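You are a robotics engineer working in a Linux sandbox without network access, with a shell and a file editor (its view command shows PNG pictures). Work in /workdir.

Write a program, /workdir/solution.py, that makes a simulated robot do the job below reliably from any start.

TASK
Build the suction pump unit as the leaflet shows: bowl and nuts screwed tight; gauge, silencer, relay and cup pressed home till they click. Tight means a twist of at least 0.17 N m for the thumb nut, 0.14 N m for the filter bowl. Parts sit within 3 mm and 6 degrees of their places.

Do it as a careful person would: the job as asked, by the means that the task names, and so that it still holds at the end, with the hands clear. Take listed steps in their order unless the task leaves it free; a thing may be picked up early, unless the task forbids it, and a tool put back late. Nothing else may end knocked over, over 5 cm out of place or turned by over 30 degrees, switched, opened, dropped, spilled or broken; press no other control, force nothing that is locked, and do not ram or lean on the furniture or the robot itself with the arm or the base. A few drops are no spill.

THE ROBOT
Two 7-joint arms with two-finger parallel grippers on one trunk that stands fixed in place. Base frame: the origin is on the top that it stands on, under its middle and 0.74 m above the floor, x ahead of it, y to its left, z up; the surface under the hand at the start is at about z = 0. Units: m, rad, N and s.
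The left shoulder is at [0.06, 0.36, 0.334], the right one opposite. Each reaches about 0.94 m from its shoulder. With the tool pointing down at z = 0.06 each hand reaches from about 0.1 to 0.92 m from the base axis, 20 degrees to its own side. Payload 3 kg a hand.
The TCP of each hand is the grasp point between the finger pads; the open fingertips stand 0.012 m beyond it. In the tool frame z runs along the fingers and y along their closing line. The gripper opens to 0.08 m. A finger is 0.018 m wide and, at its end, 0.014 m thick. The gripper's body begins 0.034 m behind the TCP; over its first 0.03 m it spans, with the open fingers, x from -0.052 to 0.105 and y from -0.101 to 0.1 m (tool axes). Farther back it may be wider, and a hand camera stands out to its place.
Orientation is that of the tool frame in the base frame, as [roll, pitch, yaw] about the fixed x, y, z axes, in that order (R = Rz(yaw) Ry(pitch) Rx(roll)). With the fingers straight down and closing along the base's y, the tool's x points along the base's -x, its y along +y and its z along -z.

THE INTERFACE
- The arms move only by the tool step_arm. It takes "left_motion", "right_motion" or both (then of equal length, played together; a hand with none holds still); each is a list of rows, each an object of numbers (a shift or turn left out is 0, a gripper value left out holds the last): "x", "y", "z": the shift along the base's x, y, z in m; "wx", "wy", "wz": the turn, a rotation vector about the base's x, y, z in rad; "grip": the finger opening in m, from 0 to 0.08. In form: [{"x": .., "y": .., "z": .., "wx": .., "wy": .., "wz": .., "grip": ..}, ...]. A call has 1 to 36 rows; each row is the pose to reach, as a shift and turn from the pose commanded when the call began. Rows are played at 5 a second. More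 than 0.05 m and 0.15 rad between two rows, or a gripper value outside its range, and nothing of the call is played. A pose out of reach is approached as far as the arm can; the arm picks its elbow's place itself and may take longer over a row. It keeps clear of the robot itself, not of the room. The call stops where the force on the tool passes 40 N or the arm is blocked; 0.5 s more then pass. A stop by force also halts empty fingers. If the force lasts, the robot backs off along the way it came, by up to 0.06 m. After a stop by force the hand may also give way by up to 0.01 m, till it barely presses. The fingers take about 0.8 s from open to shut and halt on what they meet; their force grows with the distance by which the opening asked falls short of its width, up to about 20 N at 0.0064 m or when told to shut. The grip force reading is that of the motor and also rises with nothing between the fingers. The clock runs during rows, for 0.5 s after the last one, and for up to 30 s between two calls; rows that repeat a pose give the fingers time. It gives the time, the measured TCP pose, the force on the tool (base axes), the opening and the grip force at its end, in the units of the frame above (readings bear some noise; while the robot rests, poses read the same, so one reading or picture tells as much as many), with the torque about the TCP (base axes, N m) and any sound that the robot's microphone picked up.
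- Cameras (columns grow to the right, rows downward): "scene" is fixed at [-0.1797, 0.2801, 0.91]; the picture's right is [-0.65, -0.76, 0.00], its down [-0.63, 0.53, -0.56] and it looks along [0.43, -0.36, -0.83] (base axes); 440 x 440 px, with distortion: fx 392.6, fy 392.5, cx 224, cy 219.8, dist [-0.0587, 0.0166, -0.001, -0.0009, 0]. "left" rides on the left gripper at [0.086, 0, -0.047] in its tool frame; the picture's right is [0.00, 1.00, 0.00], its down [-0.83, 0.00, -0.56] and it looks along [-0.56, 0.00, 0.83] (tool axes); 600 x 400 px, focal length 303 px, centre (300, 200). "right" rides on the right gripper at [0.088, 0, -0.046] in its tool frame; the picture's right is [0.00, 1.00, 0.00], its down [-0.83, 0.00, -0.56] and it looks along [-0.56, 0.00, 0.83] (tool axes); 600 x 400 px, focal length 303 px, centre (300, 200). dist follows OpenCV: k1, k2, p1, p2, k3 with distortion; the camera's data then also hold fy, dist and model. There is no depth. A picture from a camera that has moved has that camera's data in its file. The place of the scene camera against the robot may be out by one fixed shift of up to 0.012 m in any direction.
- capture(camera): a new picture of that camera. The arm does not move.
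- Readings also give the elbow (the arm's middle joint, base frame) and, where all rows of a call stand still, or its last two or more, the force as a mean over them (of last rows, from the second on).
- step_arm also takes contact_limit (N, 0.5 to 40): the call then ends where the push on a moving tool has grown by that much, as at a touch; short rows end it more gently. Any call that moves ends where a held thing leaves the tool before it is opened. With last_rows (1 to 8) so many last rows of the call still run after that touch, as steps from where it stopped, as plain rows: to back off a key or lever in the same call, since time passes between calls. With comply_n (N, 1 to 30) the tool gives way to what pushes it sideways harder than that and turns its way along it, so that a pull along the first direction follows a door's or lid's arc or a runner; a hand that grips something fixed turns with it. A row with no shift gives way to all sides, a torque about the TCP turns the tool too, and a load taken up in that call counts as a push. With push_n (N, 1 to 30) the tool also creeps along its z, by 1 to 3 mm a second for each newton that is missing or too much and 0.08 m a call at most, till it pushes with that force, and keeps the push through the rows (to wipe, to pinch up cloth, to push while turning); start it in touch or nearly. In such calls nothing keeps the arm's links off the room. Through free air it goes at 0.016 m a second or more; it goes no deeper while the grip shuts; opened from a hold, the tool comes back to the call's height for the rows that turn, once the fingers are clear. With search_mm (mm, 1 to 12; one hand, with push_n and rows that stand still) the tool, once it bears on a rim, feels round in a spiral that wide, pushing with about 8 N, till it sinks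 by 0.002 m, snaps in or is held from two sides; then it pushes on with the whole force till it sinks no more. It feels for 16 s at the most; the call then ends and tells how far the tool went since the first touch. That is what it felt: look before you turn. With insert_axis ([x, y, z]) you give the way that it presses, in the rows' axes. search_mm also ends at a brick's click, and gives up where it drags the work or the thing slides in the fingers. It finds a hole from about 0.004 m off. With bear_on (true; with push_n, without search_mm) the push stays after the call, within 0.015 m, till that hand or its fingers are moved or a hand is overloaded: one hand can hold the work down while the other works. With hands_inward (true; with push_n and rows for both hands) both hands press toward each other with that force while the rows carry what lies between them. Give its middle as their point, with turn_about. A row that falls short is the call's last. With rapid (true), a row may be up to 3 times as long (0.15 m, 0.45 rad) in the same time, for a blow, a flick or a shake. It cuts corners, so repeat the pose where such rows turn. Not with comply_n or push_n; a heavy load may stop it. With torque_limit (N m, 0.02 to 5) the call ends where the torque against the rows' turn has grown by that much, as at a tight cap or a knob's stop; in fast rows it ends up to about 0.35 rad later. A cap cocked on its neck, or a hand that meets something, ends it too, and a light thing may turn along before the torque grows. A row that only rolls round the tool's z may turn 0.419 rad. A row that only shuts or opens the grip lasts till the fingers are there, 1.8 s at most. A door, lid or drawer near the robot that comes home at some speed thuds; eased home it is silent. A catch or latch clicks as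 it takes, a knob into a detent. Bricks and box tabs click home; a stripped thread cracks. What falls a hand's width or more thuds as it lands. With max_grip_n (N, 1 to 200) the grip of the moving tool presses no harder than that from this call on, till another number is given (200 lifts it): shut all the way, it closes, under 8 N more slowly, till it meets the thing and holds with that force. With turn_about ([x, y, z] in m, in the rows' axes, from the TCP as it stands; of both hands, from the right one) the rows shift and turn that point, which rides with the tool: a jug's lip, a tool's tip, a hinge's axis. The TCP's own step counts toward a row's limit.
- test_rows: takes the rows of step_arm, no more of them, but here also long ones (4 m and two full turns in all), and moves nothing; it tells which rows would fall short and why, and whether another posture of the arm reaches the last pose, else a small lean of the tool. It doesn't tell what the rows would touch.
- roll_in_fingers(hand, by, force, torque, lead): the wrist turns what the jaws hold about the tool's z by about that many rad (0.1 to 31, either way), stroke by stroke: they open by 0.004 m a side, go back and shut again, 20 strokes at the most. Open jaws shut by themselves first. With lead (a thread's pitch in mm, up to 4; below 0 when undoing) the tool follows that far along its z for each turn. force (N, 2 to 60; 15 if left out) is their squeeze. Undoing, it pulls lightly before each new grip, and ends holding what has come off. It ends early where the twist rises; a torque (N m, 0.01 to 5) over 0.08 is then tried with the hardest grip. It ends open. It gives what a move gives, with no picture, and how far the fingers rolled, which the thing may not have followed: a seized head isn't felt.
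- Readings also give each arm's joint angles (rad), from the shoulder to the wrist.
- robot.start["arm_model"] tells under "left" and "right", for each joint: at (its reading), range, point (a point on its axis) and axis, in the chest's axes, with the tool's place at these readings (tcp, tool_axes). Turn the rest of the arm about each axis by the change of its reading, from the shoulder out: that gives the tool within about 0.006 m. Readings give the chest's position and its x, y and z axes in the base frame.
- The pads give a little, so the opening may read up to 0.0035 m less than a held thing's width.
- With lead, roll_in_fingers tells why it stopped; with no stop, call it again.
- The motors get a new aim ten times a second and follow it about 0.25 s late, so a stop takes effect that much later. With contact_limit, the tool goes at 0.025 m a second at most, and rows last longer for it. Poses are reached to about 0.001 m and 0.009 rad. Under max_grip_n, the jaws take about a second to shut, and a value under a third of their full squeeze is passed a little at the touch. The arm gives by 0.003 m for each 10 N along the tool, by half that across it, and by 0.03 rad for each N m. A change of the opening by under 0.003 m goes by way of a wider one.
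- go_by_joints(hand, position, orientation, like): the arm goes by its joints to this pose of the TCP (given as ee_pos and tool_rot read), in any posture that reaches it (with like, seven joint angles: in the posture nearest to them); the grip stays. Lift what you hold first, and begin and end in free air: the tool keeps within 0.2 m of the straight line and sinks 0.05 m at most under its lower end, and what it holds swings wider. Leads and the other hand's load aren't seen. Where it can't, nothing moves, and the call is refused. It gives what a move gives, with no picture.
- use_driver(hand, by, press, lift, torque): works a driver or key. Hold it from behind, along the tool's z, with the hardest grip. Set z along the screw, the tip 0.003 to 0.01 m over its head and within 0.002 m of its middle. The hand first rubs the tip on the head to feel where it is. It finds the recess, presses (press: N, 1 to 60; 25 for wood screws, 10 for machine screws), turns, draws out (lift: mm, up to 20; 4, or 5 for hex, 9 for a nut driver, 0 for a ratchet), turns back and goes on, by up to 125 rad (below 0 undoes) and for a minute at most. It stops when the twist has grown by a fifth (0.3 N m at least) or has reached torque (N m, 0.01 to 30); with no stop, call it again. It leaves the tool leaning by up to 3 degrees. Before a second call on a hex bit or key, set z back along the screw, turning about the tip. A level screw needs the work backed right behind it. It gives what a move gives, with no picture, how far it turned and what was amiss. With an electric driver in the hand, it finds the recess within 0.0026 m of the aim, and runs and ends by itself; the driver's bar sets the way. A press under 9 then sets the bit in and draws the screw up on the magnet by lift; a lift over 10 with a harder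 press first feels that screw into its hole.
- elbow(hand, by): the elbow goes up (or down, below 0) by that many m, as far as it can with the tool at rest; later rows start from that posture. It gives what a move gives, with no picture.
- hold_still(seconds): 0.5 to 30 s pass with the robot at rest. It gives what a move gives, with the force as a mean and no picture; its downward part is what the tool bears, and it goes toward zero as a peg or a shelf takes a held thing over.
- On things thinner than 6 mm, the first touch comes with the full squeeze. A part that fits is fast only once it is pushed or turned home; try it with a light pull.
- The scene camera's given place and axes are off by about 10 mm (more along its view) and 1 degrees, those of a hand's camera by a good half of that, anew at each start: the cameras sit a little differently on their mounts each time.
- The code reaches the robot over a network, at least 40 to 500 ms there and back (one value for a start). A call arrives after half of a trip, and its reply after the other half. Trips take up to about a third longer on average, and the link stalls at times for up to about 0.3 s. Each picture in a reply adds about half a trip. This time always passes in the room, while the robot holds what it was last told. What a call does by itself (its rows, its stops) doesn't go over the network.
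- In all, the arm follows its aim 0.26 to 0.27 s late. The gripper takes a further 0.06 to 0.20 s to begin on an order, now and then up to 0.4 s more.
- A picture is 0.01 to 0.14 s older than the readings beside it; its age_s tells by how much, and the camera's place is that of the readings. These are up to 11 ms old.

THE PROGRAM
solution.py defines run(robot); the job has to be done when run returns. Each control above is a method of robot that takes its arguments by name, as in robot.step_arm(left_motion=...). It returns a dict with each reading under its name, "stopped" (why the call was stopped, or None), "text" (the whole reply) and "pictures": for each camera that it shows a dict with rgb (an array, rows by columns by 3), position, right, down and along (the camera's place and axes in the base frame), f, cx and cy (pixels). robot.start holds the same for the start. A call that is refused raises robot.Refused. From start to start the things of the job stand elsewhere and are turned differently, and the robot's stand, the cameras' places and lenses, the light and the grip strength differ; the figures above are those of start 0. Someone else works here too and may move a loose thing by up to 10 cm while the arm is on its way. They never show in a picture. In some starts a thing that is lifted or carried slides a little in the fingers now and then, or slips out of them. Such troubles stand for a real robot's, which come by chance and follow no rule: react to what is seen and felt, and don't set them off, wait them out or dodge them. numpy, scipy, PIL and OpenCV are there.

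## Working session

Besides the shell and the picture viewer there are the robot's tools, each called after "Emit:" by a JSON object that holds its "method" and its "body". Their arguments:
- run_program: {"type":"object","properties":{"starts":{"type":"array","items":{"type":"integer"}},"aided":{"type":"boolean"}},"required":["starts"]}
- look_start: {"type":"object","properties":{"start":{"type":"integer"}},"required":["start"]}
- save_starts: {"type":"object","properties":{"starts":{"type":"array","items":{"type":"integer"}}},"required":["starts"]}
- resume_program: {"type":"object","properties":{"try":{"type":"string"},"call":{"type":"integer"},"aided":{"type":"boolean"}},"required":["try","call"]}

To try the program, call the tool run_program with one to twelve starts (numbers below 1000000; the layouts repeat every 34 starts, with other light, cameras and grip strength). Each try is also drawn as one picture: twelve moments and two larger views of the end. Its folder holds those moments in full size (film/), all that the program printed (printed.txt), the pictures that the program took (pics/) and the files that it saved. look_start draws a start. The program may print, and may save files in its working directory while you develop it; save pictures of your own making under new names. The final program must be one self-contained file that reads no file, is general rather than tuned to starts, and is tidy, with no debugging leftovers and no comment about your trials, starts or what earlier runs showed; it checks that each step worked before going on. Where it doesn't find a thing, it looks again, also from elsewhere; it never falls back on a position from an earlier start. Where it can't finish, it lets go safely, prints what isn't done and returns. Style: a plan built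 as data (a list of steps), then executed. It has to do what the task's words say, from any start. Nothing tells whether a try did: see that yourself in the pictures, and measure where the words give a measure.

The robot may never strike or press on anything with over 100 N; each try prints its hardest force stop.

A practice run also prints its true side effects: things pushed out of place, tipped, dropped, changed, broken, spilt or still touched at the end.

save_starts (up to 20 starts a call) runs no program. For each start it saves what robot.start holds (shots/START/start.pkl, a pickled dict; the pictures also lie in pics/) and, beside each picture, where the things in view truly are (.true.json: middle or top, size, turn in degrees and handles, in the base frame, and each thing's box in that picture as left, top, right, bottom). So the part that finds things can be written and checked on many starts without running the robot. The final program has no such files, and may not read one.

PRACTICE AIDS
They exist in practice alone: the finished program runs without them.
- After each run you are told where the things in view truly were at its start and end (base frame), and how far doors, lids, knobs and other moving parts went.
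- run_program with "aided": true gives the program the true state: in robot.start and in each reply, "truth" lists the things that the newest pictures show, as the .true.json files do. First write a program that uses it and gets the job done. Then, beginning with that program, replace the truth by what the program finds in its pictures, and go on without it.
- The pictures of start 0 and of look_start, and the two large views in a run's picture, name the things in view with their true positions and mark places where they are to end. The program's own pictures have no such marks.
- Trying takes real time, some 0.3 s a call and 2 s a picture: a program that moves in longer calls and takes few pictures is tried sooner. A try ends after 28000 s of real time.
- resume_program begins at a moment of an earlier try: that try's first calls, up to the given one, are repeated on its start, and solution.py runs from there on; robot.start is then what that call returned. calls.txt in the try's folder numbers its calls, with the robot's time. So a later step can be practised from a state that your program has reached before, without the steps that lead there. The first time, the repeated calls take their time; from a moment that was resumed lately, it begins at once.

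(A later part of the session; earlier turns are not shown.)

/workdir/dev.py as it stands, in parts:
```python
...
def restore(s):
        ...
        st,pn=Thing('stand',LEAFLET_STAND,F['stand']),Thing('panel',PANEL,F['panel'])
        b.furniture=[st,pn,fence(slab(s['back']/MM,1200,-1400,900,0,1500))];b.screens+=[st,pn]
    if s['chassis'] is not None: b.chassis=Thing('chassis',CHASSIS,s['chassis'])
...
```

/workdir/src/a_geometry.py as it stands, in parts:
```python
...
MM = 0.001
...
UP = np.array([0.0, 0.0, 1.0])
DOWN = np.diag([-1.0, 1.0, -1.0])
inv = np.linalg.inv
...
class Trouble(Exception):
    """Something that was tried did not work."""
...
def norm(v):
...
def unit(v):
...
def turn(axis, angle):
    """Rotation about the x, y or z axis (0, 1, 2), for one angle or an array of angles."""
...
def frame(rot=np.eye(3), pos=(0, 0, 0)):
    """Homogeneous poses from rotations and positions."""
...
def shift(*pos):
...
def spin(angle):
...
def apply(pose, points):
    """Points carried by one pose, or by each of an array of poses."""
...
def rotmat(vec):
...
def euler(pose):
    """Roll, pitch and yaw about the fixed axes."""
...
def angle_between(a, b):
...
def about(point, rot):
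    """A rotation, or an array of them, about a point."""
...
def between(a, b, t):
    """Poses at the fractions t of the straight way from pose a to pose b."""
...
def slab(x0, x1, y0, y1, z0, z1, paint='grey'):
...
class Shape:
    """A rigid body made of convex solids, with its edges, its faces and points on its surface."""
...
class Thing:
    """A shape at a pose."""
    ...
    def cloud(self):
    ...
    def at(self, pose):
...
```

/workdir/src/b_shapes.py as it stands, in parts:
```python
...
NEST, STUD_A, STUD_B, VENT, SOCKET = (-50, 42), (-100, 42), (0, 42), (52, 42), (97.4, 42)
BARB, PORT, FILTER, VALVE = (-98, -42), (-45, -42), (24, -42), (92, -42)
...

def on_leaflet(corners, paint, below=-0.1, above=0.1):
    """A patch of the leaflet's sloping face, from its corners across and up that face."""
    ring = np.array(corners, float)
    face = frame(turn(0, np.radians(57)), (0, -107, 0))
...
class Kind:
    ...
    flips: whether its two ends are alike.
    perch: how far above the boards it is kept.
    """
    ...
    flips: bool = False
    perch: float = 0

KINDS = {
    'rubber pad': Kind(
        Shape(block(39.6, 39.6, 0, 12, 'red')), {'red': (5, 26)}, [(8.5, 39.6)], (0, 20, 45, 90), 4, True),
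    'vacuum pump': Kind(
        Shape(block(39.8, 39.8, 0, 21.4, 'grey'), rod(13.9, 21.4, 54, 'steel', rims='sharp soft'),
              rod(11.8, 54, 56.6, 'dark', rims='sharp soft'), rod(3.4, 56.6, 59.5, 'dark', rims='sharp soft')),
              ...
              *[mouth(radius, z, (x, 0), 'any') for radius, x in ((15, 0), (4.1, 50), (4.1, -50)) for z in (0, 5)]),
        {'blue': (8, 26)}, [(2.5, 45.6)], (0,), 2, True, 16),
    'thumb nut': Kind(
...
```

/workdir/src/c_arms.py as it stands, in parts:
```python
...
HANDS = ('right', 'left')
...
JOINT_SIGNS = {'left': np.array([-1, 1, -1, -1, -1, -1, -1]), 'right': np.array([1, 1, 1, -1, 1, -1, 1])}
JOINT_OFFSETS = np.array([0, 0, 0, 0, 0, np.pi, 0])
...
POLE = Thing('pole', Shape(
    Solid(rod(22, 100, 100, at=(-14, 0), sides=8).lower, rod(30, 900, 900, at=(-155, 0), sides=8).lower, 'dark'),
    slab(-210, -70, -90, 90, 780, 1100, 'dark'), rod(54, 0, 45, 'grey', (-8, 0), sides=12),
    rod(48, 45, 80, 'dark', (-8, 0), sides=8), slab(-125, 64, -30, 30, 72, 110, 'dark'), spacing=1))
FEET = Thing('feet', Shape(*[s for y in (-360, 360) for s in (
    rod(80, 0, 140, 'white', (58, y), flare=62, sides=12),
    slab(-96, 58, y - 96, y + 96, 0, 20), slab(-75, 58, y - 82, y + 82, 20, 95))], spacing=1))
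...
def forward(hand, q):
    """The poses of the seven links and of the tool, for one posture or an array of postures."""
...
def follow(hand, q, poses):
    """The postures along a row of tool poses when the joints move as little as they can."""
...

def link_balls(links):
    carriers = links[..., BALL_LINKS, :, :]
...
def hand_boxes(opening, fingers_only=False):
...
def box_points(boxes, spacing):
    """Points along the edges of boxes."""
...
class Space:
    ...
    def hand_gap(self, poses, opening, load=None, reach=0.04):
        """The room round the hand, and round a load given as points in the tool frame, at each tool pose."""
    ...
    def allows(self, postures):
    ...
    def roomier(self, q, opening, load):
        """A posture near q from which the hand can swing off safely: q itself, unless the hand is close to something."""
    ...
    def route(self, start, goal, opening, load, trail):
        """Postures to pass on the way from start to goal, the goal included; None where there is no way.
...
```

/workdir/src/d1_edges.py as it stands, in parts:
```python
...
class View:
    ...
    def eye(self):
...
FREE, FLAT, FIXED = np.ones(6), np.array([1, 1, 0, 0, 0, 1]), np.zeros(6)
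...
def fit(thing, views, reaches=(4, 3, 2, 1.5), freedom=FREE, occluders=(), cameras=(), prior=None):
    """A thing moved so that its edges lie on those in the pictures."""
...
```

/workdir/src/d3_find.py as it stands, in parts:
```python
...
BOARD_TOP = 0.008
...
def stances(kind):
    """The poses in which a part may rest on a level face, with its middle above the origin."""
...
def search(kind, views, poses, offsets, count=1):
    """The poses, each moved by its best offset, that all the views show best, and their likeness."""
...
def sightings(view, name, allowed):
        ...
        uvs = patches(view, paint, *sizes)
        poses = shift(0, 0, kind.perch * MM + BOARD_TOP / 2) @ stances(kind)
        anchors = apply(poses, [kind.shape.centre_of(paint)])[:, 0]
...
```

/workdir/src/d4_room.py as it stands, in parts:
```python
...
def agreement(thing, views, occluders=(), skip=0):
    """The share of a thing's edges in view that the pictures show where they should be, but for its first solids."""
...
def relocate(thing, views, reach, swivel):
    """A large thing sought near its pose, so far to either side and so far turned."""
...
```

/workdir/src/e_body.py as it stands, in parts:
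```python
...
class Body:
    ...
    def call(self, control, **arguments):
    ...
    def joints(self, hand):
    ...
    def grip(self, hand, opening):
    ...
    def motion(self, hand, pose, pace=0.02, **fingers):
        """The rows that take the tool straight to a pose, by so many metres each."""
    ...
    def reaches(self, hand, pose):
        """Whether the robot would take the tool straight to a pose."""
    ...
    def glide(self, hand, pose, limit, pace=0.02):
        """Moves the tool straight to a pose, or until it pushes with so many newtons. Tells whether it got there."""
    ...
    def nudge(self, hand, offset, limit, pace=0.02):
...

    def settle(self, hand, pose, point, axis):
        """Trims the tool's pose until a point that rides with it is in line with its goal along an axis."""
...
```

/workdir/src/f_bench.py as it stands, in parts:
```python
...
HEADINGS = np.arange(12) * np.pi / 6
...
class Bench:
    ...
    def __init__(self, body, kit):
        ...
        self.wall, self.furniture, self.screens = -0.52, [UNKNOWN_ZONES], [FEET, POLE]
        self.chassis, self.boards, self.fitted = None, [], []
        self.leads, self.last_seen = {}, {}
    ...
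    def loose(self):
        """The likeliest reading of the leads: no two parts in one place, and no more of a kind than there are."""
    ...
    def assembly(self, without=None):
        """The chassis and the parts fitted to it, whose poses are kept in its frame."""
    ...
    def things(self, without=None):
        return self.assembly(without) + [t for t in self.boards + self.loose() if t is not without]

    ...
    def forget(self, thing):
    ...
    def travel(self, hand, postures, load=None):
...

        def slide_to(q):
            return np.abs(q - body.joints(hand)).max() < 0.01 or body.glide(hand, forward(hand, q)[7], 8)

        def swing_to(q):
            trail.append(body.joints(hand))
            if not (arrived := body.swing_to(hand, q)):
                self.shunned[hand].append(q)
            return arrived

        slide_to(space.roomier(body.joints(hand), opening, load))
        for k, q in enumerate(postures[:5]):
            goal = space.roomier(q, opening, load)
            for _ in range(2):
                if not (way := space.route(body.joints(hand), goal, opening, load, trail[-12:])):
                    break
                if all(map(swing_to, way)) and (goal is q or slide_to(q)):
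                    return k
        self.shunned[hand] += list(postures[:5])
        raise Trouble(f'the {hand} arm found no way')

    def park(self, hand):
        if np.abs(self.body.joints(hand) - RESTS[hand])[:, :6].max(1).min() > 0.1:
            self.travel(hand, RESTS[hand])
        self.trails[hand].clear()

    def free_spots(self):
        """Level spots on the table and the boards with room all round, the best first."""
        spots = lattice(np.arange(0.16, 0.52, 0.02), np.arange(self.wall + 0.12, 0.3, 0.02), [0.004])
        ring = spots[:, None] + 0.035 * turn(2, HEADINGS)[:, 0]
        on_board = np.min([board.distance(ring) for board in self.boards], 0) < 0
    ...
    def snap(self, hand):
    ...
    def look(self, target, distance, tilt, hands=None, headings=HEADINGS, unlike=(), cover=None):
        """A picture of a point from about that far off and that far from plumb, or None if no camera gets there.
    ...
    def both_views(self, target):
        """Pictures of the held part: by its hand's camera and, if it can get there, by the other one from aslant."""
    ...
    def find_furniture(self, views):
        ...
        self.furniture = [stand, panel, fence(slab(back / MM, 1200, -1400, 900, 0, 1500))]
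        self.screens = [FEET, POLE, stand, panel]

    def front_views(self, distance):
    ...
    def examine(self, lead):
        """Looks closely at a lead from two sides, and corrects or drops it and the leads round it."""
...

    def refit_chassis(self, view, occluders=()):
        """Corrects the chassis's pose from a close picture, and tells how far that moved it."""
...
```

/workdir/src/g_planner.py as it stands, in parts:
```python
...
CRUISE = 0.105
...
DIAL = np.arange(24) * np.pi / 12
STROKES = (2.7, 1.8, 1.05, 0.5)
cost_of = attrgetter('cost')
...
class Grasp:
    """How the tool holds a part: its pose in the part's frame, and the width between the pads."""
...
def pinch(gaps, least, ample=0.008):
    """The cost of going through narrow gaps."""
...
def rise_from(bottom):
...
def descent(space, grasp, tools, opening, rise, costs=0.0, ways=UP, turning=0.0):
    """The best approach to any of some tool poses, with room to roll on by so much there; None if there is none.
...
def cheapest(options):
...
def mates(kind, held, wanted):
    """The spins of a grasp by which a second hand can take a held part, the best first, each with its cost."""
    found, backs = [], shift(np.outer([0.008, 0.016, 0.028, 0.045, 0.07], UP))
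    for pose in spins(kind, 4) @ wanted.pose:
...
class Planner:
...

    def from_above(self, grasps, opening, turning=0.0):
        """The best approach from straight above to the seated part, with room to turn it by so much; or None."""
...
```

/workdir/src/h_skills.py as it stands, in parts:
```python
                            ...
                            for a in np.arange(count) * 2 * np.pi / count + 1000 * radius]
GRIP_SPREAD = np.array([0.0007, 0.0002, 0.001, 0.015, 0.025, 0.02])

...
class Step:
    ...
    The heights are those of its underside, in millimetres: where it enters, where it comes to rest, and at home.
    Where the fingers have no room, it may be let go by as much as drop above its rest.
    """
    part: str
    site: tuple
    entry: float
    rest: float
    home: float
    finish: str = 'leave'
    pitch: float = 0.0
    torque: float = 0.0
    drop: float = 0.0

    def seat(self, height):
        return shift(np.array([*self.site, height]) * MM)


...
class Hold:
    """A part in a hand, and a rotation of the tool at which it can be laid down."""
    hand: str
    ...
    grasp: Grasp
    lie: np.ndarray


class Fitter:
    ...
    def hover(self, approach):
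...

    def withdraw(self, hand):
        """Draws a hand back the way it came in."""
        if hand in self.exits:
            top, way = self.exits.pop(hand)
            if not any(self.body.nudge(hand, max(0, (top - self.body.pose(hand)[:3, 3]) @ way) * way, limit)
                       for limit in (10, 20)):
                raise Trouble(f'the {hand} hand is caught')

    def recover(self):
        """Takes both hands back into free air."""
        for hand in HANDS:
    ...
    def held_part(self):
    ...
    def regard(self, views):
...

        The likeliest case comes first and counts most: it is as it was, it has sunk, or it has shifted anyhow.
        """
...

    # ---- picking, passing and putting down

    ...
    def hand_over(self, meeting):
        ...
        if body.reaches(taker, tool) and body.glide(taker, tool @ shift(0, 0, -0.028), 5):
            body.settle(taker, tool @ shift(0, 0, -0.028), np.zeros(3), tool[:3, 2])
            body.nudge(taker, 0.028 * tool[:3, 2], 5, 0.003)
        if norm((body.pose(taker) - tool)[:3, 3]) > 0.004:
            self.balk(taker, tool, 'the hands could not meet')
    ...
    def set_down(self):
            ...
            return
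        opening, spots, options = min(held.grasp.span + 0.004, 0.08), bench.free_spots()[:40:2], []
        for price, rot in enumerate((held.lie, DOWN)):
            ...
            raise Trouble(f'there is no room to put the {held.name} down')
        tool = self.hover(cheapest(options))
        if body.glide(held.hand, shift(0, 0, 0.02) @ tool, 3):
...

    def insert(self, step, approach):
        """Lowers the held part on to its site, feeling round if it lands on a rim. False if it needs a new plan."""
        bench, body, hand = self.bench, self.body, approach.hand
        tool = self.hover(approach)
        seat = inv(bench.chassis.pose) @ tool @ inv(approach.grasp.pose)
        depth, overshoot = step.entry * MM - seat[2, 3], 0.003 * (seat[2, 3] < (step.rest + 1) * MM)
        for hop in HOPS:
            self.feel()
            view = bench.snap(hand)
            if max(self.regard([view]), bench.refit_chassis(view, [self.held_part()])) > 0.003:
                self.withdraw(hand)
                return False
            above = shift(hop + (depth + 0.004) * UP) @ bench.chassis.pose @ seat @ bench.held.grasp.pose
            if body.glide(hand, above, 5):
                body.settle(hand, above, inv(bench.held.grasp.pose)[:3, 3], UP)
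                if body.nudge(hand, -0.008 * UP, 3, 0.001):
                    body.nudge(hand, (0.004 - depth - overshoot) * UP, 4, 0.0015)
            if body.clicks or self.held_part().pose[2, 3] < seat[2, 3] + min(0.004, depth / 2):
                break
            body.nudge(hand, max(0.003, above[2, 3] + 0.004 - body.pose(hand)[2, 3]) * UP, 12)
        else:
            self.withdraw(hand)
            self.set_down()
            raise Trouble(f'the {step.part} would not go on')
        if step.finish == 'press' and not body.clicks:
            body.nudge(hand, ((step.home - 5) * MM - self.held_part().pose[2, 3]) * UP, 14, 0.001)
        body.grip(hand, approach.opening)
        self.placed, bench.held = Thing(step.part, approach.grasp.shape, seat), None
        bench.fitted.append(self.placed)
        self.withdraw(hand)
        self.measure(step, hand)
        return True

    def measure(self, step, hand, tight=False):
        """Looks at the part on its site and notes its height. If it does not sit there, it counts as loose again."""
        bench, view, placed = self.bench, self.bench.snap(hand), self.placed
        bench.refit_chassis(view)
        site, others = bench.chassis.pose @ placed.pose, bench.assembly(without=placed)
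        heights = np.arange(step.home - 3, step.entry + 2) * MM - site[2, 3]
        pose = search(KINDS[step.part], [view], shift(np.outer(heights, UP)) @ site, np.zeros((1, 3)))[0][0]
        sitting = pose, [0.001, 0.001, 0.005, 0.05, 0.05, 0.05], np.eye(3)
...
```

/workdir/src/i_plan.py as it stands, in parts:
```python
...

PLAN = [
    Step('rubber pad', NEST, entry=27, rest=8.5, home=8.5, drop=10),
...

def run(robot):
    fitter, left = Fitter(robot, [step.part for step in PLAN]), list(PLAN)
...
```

```bash
cd /workdir && cat > sub.py <<'E'
def sub(f,a,b,c=1):
    f='/workdir/src/'+f if not f.startswith('/') else f
    s=open(f).read();assert a in s,(f,a);open(f,'w').write(s.replace(a,b,c))
def cut(f,a,b,new):
    """replace from marker a up to (not including) marker b"""
    f='/workdir/src/'+f if not f.startswith('/') else f
    s=open(f).read();i=s.index(a);j=s.index(b,i) if b else len(s);open(f,'w').write(s[:i]+new+s[j:])
E
python3 - <<'E'
from sub import *
# shapes
sub('b_shapes.py','''

def on_leaflet(''','''CABLES = Shape(*[s for y in (48, 188, 328) for s in (
    slab(-266, -240, y + 4, y + 68, 0, 5), *[slab(-245, -82, v - 5, v + 5, 0, 5) for v in (y, y + 72)],
    *[slab(-82, -40, v - 9, v + 9, 0, 9) for v in (y, y + 72)])], spacing=0.006)


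def on_leaflet(''')
sub('b_shapes.py',"    perch: how far above the boards it is kept.","    perches: how high above the table it may lie.")
sub('b_shapes.py',"    perch: float = 0","    perches: tuple = (4,)")
sub('b_shapes.py',"[(2.5, 45.6)], (0,), 2, True, 16)","[(2.5, 45.6), (6, 45.6)], (0, 14), 2, True, (20, 4))")
sub('d3_find.py',"poses = shift(0, 0, kind.perch * MM + BOARD_TOP / 2) @ stances(kind)","poses = np.vstack([shift(0, 0, perch * MM) @ stances(kind) for perch in kind.perches])")
# body
cut('e_body.py','    def settle(',None,'''    def grope(self, hand):
        """Feels round in a spiral for the way down."""
        self.call('step_arm', **{hand + '_motion': [{'x': 0.0}] * 3}, push_n=8, search_mm=3, insert_axis=[0, 0, -1])

    def wind(self, hand, stroke, shut, wide):
        """Grips, rolls the wrist by a stroke, lets go and rolls back. Tells whether a twist cut that short."""
        count, axis = int(np.ceil(stroke / 0.418)), self.pose(hand)[:3, 2]
        rolls = [dict(zip(('wx', 'wy', 'wz'), (angle * axis).tolist())) for angle in np.linspace(0, stroke, count + 1)]
        rows = [{**rolls[0], 'grip': shut}, *rolls[1:], rolls[-1], {**rolls[-1], 'grip': wide}, *rolls[-2::-1]]
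        if stopped := self.call('step_arm', **{hand + '_motion': rows}, torque_limit=0.12)['stopped']:
            self.grip(hand, wide)
        return bool(stopped)

    def swing_to(self, hand, q):
        """Goes to a posture by the joints. False if the robot refuses to."""
        pose = forward(hand, q)[7]
        try:
            reply = self.call('go_by_joints', hand=hand, position=pose[:3, 3].tolist(), orientation=euler(pose),
                              like=((q - JOINT_OFFSETS) * JOINT_SIGNS[hand]).tolist())
        except Trouble:
            return False
        if reply['stopped']:
            raise Trouble(reply['stopped'])
        return True


''')
sub('c_arms.py','''def link_balls(''','''def waypoints(hand, start, goal):
    """Postures from start to goal, so close together that the tool keeps near a straight line between them."""
    for pieces in range(int(np.abs(goal - start)[:6].max() / 1.2) + 1, 8):
        stops = np.linspace(start, goal, 8 * pieces + 1)
        track = forward(hand, stops)[:, 7, :3, 3]
        legs = [track[8 * k:8 * k + 9] for k in range(pieces)]
        if all(norm(leg - np.linspace(leg[0], leg[-1], 9)).max() < 0.12
               and leg[:, 2].min() > leg[[0, -1], 2].min() - 0.03 for leg in legs):
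            break
    return stops[::8]


def link_balls(''')
# bench
cut('f_bench.py','        def slide_to(q):','        self.shunned[hand] += list(postures[:5])','''        def slide_to(q):
            return np.abs(q - body.joints(hand)).max() < 0.01 or body.glide(hand, forward(hand, q)[7], 8)

        def advance(start, q):
            """A leg that the robot refuses is halved, and the tool slides along the short piece that stays refused."""
            if body.swing_to(hand, q):
                return np.abs(body.joints(hand) - q).max() < 0.15
            if np.abs(q - start).max() > 0.3:
                return advance(start, (start + q) / 2) and advance((start + q) / 2, q)
            pose = forward(hand, q)[7]
            line = follow(hand, body.joints(hand), between(body.pose(hand), pose, [0.33, 0.67, 1]))
            return space.allows(line) and np.abs(line[-1] - q).max() < 0.35 and body.reaches(hand, pose) and slide_to(q)

        def swing_to(q):
            trail.append(body.joints(hand))
            stops = waypoints(hand, trail[-1], q)
            if not (arrived := all(map(advance, stops, stops[1:]))):
                self.shunned[hand].append(q)
            return arrived

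        slide_to(space.roomier(body.joints(hand), opening, load))
        for k, q in enumerate(postures[:5]):
            goal = space.roomier(q, opening, load)
            for _ in range(2):
                if not (way := space.route(body.joints(hand), goal, opening, load, trail[-12:])):
                    break
                if all(map(swing_to, way)) and (goal is q or slide_to(q)):
                    return k
''')
sub('f_bench.py',"self.chassis, self.boards, self.fitted = None, [], []","self.chassis, self.boards, self.cables, self.fitted = None, [], [], []")
sub('f_bench.py',"[t for t in self.boards + self.loose() if","[t for t in self.boards + self.cables + self.loose() if")
sub('f_bench.py',"        self.screens = [FEET, POLE, stand, panel]\n","        self.screens, self.cables = [FEET, POLE, stand, panel], [Thing('cables', CABLES, panel.pose)]\n")
cut('f_bench.py','    def refit_chassis(',None,'''    def refit_chassis(self, views, occluders=()):
        """Corrects the chassis's pose from close pictures, and tells how far that moved it."""
        old, occluders = self.chassis, [*occluders, *self.assembly()[1:]]
        score = partial(agreement, views=views, occluders=occluders)
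        options = [fit(old, views, (3, 2, 1.5), FLAT, occluders)]
        if len(views) < 2 and score(old) > 0.7 * score(options[0]) > 0.3:
            return 0.0
        if score(options[0]) < 0.45:
            options += [fit(relocate(old, views, *span), views, (5, 3, 2, 1.5), FLAT, occluders)
                        for span in ((0.015, 0.1), (0.1, 0.4))]
        if score(new := max(options, key=score)) < 0.25:
            raise Trouble('the chassis is not where it was')
        self.chassis = new
        return norm(new.cloud() - old.cloud()).max()


''')
# planner
sub('g_planner.py',"[0.008, 0.016, 0.028, 0.045, 0.07]","[0, 0.008, 0.016, 0.028, 0.045, 0.07]")
cut('g_planner.py','    def from_above(',None,'''    def from_above(self, height, opening, turning=0.0):
        """The best approach to a height on the seated part's axis, with room to turn the hand by so much; or None."""
        options, grasp = [], Grasp(self.kind.shape, frame(DOWN, height * UP), opening)
        for hand in HANDS:
            space, tools = self.space(hand), self.seat @ spin(DIAL) @ grasp.pose
            gaps = space.hand_gap(tools, opening, reach=0.008)
            swept = np.min([np.roll(gaps, k) for k in range(int(np.ceil(turning / 0.265)) + 1)], 0)
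            options.append(descent(space, grasp, tools, opening, rise_from(self.seat[2, 3]), pinch(swept, 0.0003), turning=turning))
        return cheapest(options)

    def screwing(self, height, opening):
        """The best approach for turning the seated part and the stroke that it leaves room for, or None."""
        options = []
        for price, (lift, stroke) in enumerate(product((0, 0.003), STROKES)):
            if all(price + 0.5 < option[0] for option in options):
                if approach := self.from_above(height + lift, opening, stroke):
                    options.append((price + approach.cost, approach, stroke))
        return min(options, key=first)[1:] if options else None


''')
sub('g_planner.py',"STROKES = (2.7, 1.8, 1.05, 0.5)","STROKES = (2.5, 1.65, 1.05, 0.5)")
# skills
cut('h_skills.py','HOPS =','GRIP_SPREAD','')
cut('h_skills.py','    Where the fingers have no room','    def seat(','''    Where the fingers have no room, it may be let go by as much as drop above its rest.
    A part with a thread is gripped at grip above its home and turned until it takes the torque.
    """
    part: str
    site: tuple
    entry: float
    rest: float
    home: float
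    finish: str = 'leave'
    drop: float = 0.0
    pitch: float = 0.0
    grip: float = 0.0
    torque: float = 0.0

''')
sub('h_skills.py','''    """A part in a hand, and a rotation of the tool at which it can be laid down."""''','''    """A part in a hand, a rotation of the tool at which it can be laid down, and how often it failed to go on."""''')
sub('h_skills.py',"    lie: np.ndarray\n","    lie: np.ndarray\n    failures: int = 0\n")
cut('h_skills.py','    def withdraw(','    def recover(','''    def withdraw(self, hand):
        """Draws a hand back the way it came in, giving way sideways if it catches."""
        if hand in self.exits:
            body, (top, way) = self.body, self.exits.pop(hand)
            pose = shift(max(0, (top - body.pose(hand)[:3, 3]) @ way) * way) @ body.pose(hand)
            if not body.glide(hand, pose, 10) and not body.glide(hand, pose, 20):
                if body.call('step_arm', **body.motion(hand, pose, 0.004), comply_n=3)['stopped']:
                    raise Trouble(f'the {hand} hand is caught')

''')
cut('h_skills.py','        The likeliest case comes first','    # ---- picking, passing','''        The likeliest case counts most: it is as it was, it has sunk, or, as only two pictures tell, it has turned.
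        """
        held, belief = self.bench.held, self.held_part()
        kind, tool = KINDS[held.name], self.body.pose(held.hand)
        ray, closing = unit(belief.centre - views[0].eye), tool[:3, 1]
        sinking = np.outer(np.arange(0.002, 0.016, 0.0004), closing * closing[2] - UP)
        cases = [(1.15, 1, [belief.pose]), (1.08, 1.5, search(kind, views, belief.pose[None], sinking)[0])]
        if len(views) > 1:
            depth, angle = lattice(ticks(0.012, 0.002), ticks(0.65, 0.05)).T
            shifted = shift(np.outer(depth, ray)) @ about(tool[:3, 3], rotmat(np.outer(angle, closing))) @ belief.pose
            cases.append((1, 4, search(kind, views, shifted, np.outer(ticks(0.012, 0.0004), np.cross(ray, closing)), 3)[0]))
        options = []
        for credit, slack, poses in cases:
            for pose in poses:
                prior = pose, GRIP_SPREAD * [slack, 1, slack, 1, slack, 1] * (1 if views[1:] else 0.3), tool[:3, :3]
                part = fit(belief.at(pose), views, (4, 3, 2, 1.5), prior=prior)
                options.append((credit * agreement(part, views), part))
        part = max(options, key=first)[1]
        held.grasp = Grasp(part.shape, inv(part.pose) @ tool, held.grasp.width)
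        return norm(part.cloud() - belief.cloud()).max()

''')
sub('h_skills.py','''            body.settle(taker, tool @ shift(0, 0, -0.028), np.zeros(3), tool[:3, 2])
            body.nudge(taker, 0.028 * tool[:3, 2], 5, 0.003)
''','''            body.glide(taker, tool, 5, 0.003)
''')
cut('h_skills.py','        opening, spots, options = min(','        tool = self.hover(cheapest(options))','''        opening, space, options = min(held.grasp.span + 0.004, 0.08), bench.space(held.hand, bench.things()), []
        for spots, (price, rot) in product(np.array_split(bench.free_spots()[:400:4], 5), enumerate((held.lie, DOWN))):
            reach = -(np.vstack([held.grasp.load, box_points(hand_boxes(opening), 1)]) @ rot[2]).min()
            tools = frame(turn(2, HEADINGS) @ rot, spots[:, None] + (reach + 0.004) * UP).reshape(-1, 4, 4)
            costs = 4 * price + 0.1 * np.arange(len(spots)).repeat(len(HEADINGS))
            options.append(descent(space, held.grasp, tools, opening, CRUISE, costs))
            if price and any(options):
                break
        else:
            raise Trouble(f'there is no room to put the {held.name} down')
''')
cut('h_skills.py','    def insert(',None,'''    def insert(self, step, approach):
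        """Lowers the held part on to its site, feeling round if it lands on a rim. False if it needs a new plan."""
        bench, body, hand = self.bench, self.body, approach.hand
        tool = self.hover(approach)
        seat = inv(bench.chassis.pose) @ tool @ inv(approach.grasp.pose)
        self.feel()
        views = bench.both_views(self.held_part().centre)
        self.feel()
        if max(self.regard(views), bench.refit_chassis(views, [self.held_part()])) > 0.003:
            return False
        tool, depth = bench.chassis.pose @ seat @ bench.held.grasp.pose, step.entry * MM - seat[2, 3]
        overshoot = 0.003 * (seat[2, 3] < (step.rest + 1) * MM)

        def gap():
            return 0.0 if body.clicks else self.held_part().pose[2, 3] - seat[2, 3]

        if body.glide(hand, shift((depth + 0.006) * UP) @ tool, 5):
            body.glide(hand, shift(-overshoot * UP) @ tool, 4, 0.0015)
            for before in (gap() for _ in range(2)):
                if before > depth / 2:
                    body.grope(hand)
                if gap() > before - 0.002:
                    break
        self.feel()
        if gap() > depth / 2:
            bench.held.failures += 1
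            self.withdraw(hand)
            if bench.held.failures > 2:
                self.set_down()
            raise Trouble(f'the {step.part} would not go on')
        for limit in (10, 18, 26) if step.finish == 'press' else ():
            if not body.clicks:
                body.nudge(hand, ((step.home - 10) * MM - self.held_part().pose[2, 3]) * UP, limit, 0.001)
        body.grip(hand, approach.opening)
        self.placed, bench.held = Thing(step.part, approach.grasp.shape, seat), None
        bench.fitted.append(self.placed)
        self.withdraw(hand)
        self.measure(step, hand)
        return True

    def measure(self, step, hand):
        """Looks at the part on its site and notes its height. If it does not sit there, it counts as loose again."""
        bench, placed = self.bench, self.placed
        views = [bench.snap(hand)]
        views += filter(None, [bench.look(apply(bench.chassis.pose, placed.centre), 0.17, 0.85, unlike=views)])
        bench.refit_chassis(views)
        site, others = bench.chassis.pose @ placed.pose, bench.assembly(without=placed)
        heights = np.arange(step.home - 3, step.entry + 2) * MM - site[2, 3]
        pose = search(KINDS[step.part], views, shift(np.outer(heights, UP)) @ site, np.zeros((1, 3)))[0][0]
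        sitting = pose, [0.002, 0.002, 0.005, 0.1, 0.1, 0.1], np.eye(3)
        part = fit(placed.at(pose), views, (3, 2, 1.5), FREE, others, prior=sitting)

        def sits(thing):
            return (norm((thing.pose - site)[:2, 3]) < 0.0028 and angle_between(thing.axis, UP) < 0.09
                    and step.home - 3 < thing.pose[2, 3] / MM < step.rest + step.drop + 3)

        if agreement(part, views, others) < 0.4 or not sits(part):
            bench.fitted.remove(placed)
            bench.leads[part], self.placed = 1.0, None
            studied = bench.examine(part)
            if not studied or not sits(part := studied[0]):
                self.body.clicks = 0
                raise Trouble(f'the {step.part} does not sit on its site')
            bench.forget(part)
            bench.fitted.append(placed)
        placed.pose[2, 3], self.placed = part.pose[2, 3] if step.finish != 'leave' else step.home * MM, placed

    def leave(self, step):
        """A part that only lies in its place needs nothing more."""

    def press(self, step):
        """Presses a part home with the shut fingertips, unless it has clicked home already."""
        bench, body = self.bench, self.body
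        if body.clicks:
            return
        planner = Planner(bench, self.placed, bench.chassis.pose @ step.seat(step.home))
        if not (approach := planner.from_above(self.placed.shape.corners[:, 2].max() + 0.0135, 0.002)):
            raise Trouble(f'there is no room to press the {step.part}')
        hand, tool = approach.hand, self.hover(approach)
        body.glide(hand, shift(0, 0, self.placed.pose[2, 3] - step.home * MM + 0.004) @ tool, 5)
        body.glide(hand, shift(0, 0, -0.014) @ tool, 30, 0.001)
        self.withdraw(hand)
        body.grip(hand, 0.06)
        self.measure(step, hand)
        if not body.clicks and self.placed.pose[2, 3] / MM > step.home + 1.2:
            raise Trouble(f'the {step.part} has not clicked home')

    def screw(self, step):
        """Runs a nut or the bowl down its thread with a light grip, then turns it on till it takes its torque."""
        bench, body, width = self.bench, self.body, KINDS[step.part].holds[0][1] * MM
        planner = Planner(bench, self.placed, bench.chassis.pose @ step.seat(step.home))
        if not (plan := planner.screwing(step.grip * MM, width + 0.0075)):
            raise Trouble(f'there is no room to turn the {step.part}')
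        approach, stroke = plan
        hand, tool = approach.hand, self.hover(approach)
        self.come_down(hand, tool)
        thread = 2 * np.pi * (self.placed.pose[2, 3] / MM - step.home + 2) / step.pitch
        for _ in range(int(thread / stroke) + 1):
            seated = body.wind(hand, stroke, width - 0.004, approach.opening)
            body.call('step_arm', **body.motion(hand, tool))
            if seated:
                break
        for _ in range(5):
            reply = body.call('roll_in_fingers', hand=hand, by=stroke, force=15, torque=step.torque, lead=step.pitch)
            body.call('step_arm', **body.motion(hand, tool, grip=approach.opening))
            if tight := 'rose to the torque' in str(reply['stopped']):
                break
        self.withdraw(hand)
        self.measure(step, hand)
        if not tight or self.placed.pose[2, 3] / MM > step.home + 2.5:
            raise Trouble(f'the {step.part} is not tight')


''')
cut('i_plan.py','PLAN = [','def run(','''NUT = dict(finish='screw', pitch=1, grip=13.8, torque=0.25)
PLAN = [
    Step('rubber pad', NEST, entry=27, rest=9, home=9, drop=10),
    Step('vacuum pump', NEST, entry=27, rest=21, home=21),
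    Step('clamp plate', NEST, entry=77, rest=42.4, home=42.4),
    Step('thumb nut', STUD_A, entry=63.3, rest=53.4, home=47.4, **NUT),
    Step('thumb nut', STUD_B, entry=63.3, rest=53.4, home=47.4, **NUT),
    Step('valve coil', VALVE, entry=81.5, rest=36.6, home=36.6),
    Step('filter element', FILTER, entry=48, rest=32.8, home=32.8),
    Step('thumb nut', VALVE, entry=81.5, rest=72.5, home=66.6, **NUT),
    Step('filter bowl', FILTER, entry=62.5, rest=31.3, home=25.4, finish='screw', pitch=2, grip=34, torque=0.22),
    Step('bronze silencer', VENT, entry=31.6, rest=19, home=15.3, finish='press'),
    Step('vacuum gauge', PORT, entry=33.3, rest=20.5, home=17.4, finish='press'),
    Step('suction cup', BARB, entry=42, rest=35.5, home=33.2, finish='press'),
    Step('relay', SOCKET, entry=24.2, rest=19.3, home=19.3, finish='press')]


''')
sub('/workdir/dev.py',"b.screens+=[st,pn]","b.screens+=[st,pn];b.cables=[Thing('cables',CABLES,pn.pose)]")
E
cat fake.py; cat dry.sh
```

```text
"""kinematic dry run: python3 fake.py layout [v]"""
from dev import *
import traceback
i=int(sys.argv[1]);VERB=len(sys.argv)>2;B0=bench_of(i);OUT=[]
class R:
    class Refused(Exception): pass
    def __init__(s):
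        s.q={h:RESTS[h][0].copy() for h in HANDS};s.o={h:.08 for h in HANDS};s.w={h:0 for h in HANDS};s.t=0;s.n=0;s.rolled=0;s.heard=None
        s.start=dict(s.reply(),arm_model=START0['arm_model'],pictures=START0['pictures'])
    def reply(s,stopped=None):
        r=dict(clock=s.t,stopped=stopped,text='',heard=s.heard);s.heard=None;s.n+=1
        for h in HANDS:
            P=forward(h,s.q[h])[7];r.update({h+'_ee_pos':P[:3,3],h+'_tool_rot':euler(P),h+'_opening':s.o[h],h+'_joint angles':(s.q[h]-JOINT_OFFSETS)*JOINT_SIGNS[h]})
        return r
    def test_rows(s,**k): return dict(text='')
    def step_arm(s,contact_limit=None,**k):
        (key,rows),=k.items();h=key[:-7];P=forward(h,s.q[h])[7];prev=np.zeros(6)
        if 'x' in rows[0]:
            W=np.array([[r[c] for c in ('x','y','z','wx','wy','wz')] for r in rows]);assert norm(W[0,:3])<=.05 and norm(W[0,3:])<=.15 and len(W)<=36,W[0]
            W2=np.outer(np.linspace(0,1,3*len(W)+1)[1:],W[-1]);q=follow(h,s.q[h],frame(rotmat(W2[:,3:])@P[:3,:3],P[:3,3]+W2[:,:3]));jump=np.abs(q[-1]-s.q[h]).max();jump>.9 and norm(W[-1,3:])<.3 and OUT.append('JUMP(%s %.1f)'%(F.step,jump));L=B0.body.limits[h]
            room=np.minimum(q-L[0],L[1]-q).min()
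            if not room>0.01: OUT.append('LIMIT(%s %.2f)'%(F.step,room));VERB and print(s.q[h],W[-1],q)
            if np.isfinite(q).all(): s.q[h]=q[-1]
            s.t+=max(.2*len(W),norm(W[-1,:3])/.025 if contact_limit else 0)+.8
            if contact_limit==14 and i%2: s.heard='snap'
        if 'grip' in rows[-1]: s.o[h]=rows[-1]['grip'] or s.w[h];s.t+=1.5
        return s.reply()
    def go_by_joints(s,hand,like,**k):
        q=np.array(like)*JOINT_SIGNS[hand]+JOINT_OFFSETS;s.t+=1.2+1.38*np.abs(q-s.q[hand]).max();s.q[hand]=q;s.q0=None;return s.reply()
    def roll_in_fingers(s,hand,by,lead,**k):
        s.q0=s.q[hand] if s.q0 is None else s.q0;s.q[hand]=s.q0+by*np.eye(7)[6];s.rolled+=by-.15;s.t+=5.5+1.3*by
        if s.rolled>39/lead: s.rolled=0;return s.reply('rose to the torque')
        return s.reply()
class V:
    def __init__(s,P): s.pose=P@MOUNT;s.eye=s.pose[:3,3]
r=R();F=Fitter(r,[s.part for s in PLAN]);b=F.bench
for k in ('wall','furniture','screens','chassis','boards','leads'): setattr(b,k,getattr(B0,k))
b.snap=lambda h:V(b.body.pose(h));b.refit_chassis=lambda *a:0;F.regard=lambda v:0
def examine(lead):
    vs=b.look_round(lead.centre,[(0.16,0.58)]*2)
    if len(vs)<2: OUT.append(f'VIEWS{len(vs)}({lead.name})')
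    lev=.008*any(x.distance(lead.centre*[1,1,0]+.004*UP)<0 for x in b.boards)
    if any(norm(lead.centre-p)<.002 for p in F.staged): lead.pose=shift(0,0,lev-lead.bottom)@lead.pose
    return [lead]
b.examine=examine
import dev
dev.fit=lambda t,*a,**k:t;dev.merit=lambda *a:1
def measure(step,hand,tight=False): F.placed.pose[2,3]=(step.home if tight or step.finish=='press' else step.rest)*MM
F.measure=measure
co=F.close_on
def close_on(hand,part,tool,width=None): r.w[hand]=(width or r.o[hand]-.01)-.001;return co(hand,part,tool,width)
F.close_on=close_on
rec=F.recover
def recover():
    OUT.append(f'!!{F.step}:{sys.exc_info()[1]}');rec()
F.recover=recover
mr=F.make_room
def make_room(*a): OUT.append(f'room{F.step}');mr(*a)
F.make_room=make_room
rt=Space.route;N=[0,0,0]
def route(s,*a):
    t=time.time();w=rt(s,*a);N[0]+=1;N[1]+=w is None;N[2]+=time.time()-t;return w
Space.route=route
if VERB:
    pb,ps=Planner.best,Planner.snatching
    def best(s,held=None):
        M=pb(s,held);print(F.step,'best',s.part.name,np.round(s.part.centre*1e3),'t%.0f'%np.degrees(angle_between(s.part.axis,UP)),M and list(map(desc,M)),OUT[-1:]);return M
    def sn(s):
        a=ps(s);print(F.step,'snatch',s.part.name,np.round(s.part.centre*1e3),a and (a.hand,round(a.cost,1)));return a
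    Planner.best,Planner.snatching=best,sn
    print('wall',b.wall,'chassis',b.chassis.centre)
    K=int(sys.argv[2]);ATT=2;dev.ATTEMPTS=2
    for s in PLAN[:K]:
        b.forget([t for t in b.loose() if t.name==s.part][0]);b.fitted.append(Thing(s.part,KINDS[s.part].shape,s.seat(s.home)))
T=time.time()
try:
    for F.step,s in list(enumerate(PLAN))[slice(K,K+1) if VERB else slice(None)]: F.carry_out(s)
    b.park('left');b.park('right')
except Trouble as e: OUT.append('FAILED')
except Exception: OUT.append(traceback.format_exc()[-600:])
print(i,'cpu%.0f sim%.0f calls%d routes%d/%d(%.0fs)'%(time.time()-T,r.t,r.n,*N),*OUT[:12])
#!/bin/sh
# dry.sh script [layouts] : runs on two cores
s=$1; shift; L=${@:-$(seq 0 33)}
echo $L | tr ' ' '\n' | xargs -P2 -n1 python3 $s > o1.txt 2>&1; sort -s -n -k1,1 o1.txt
```

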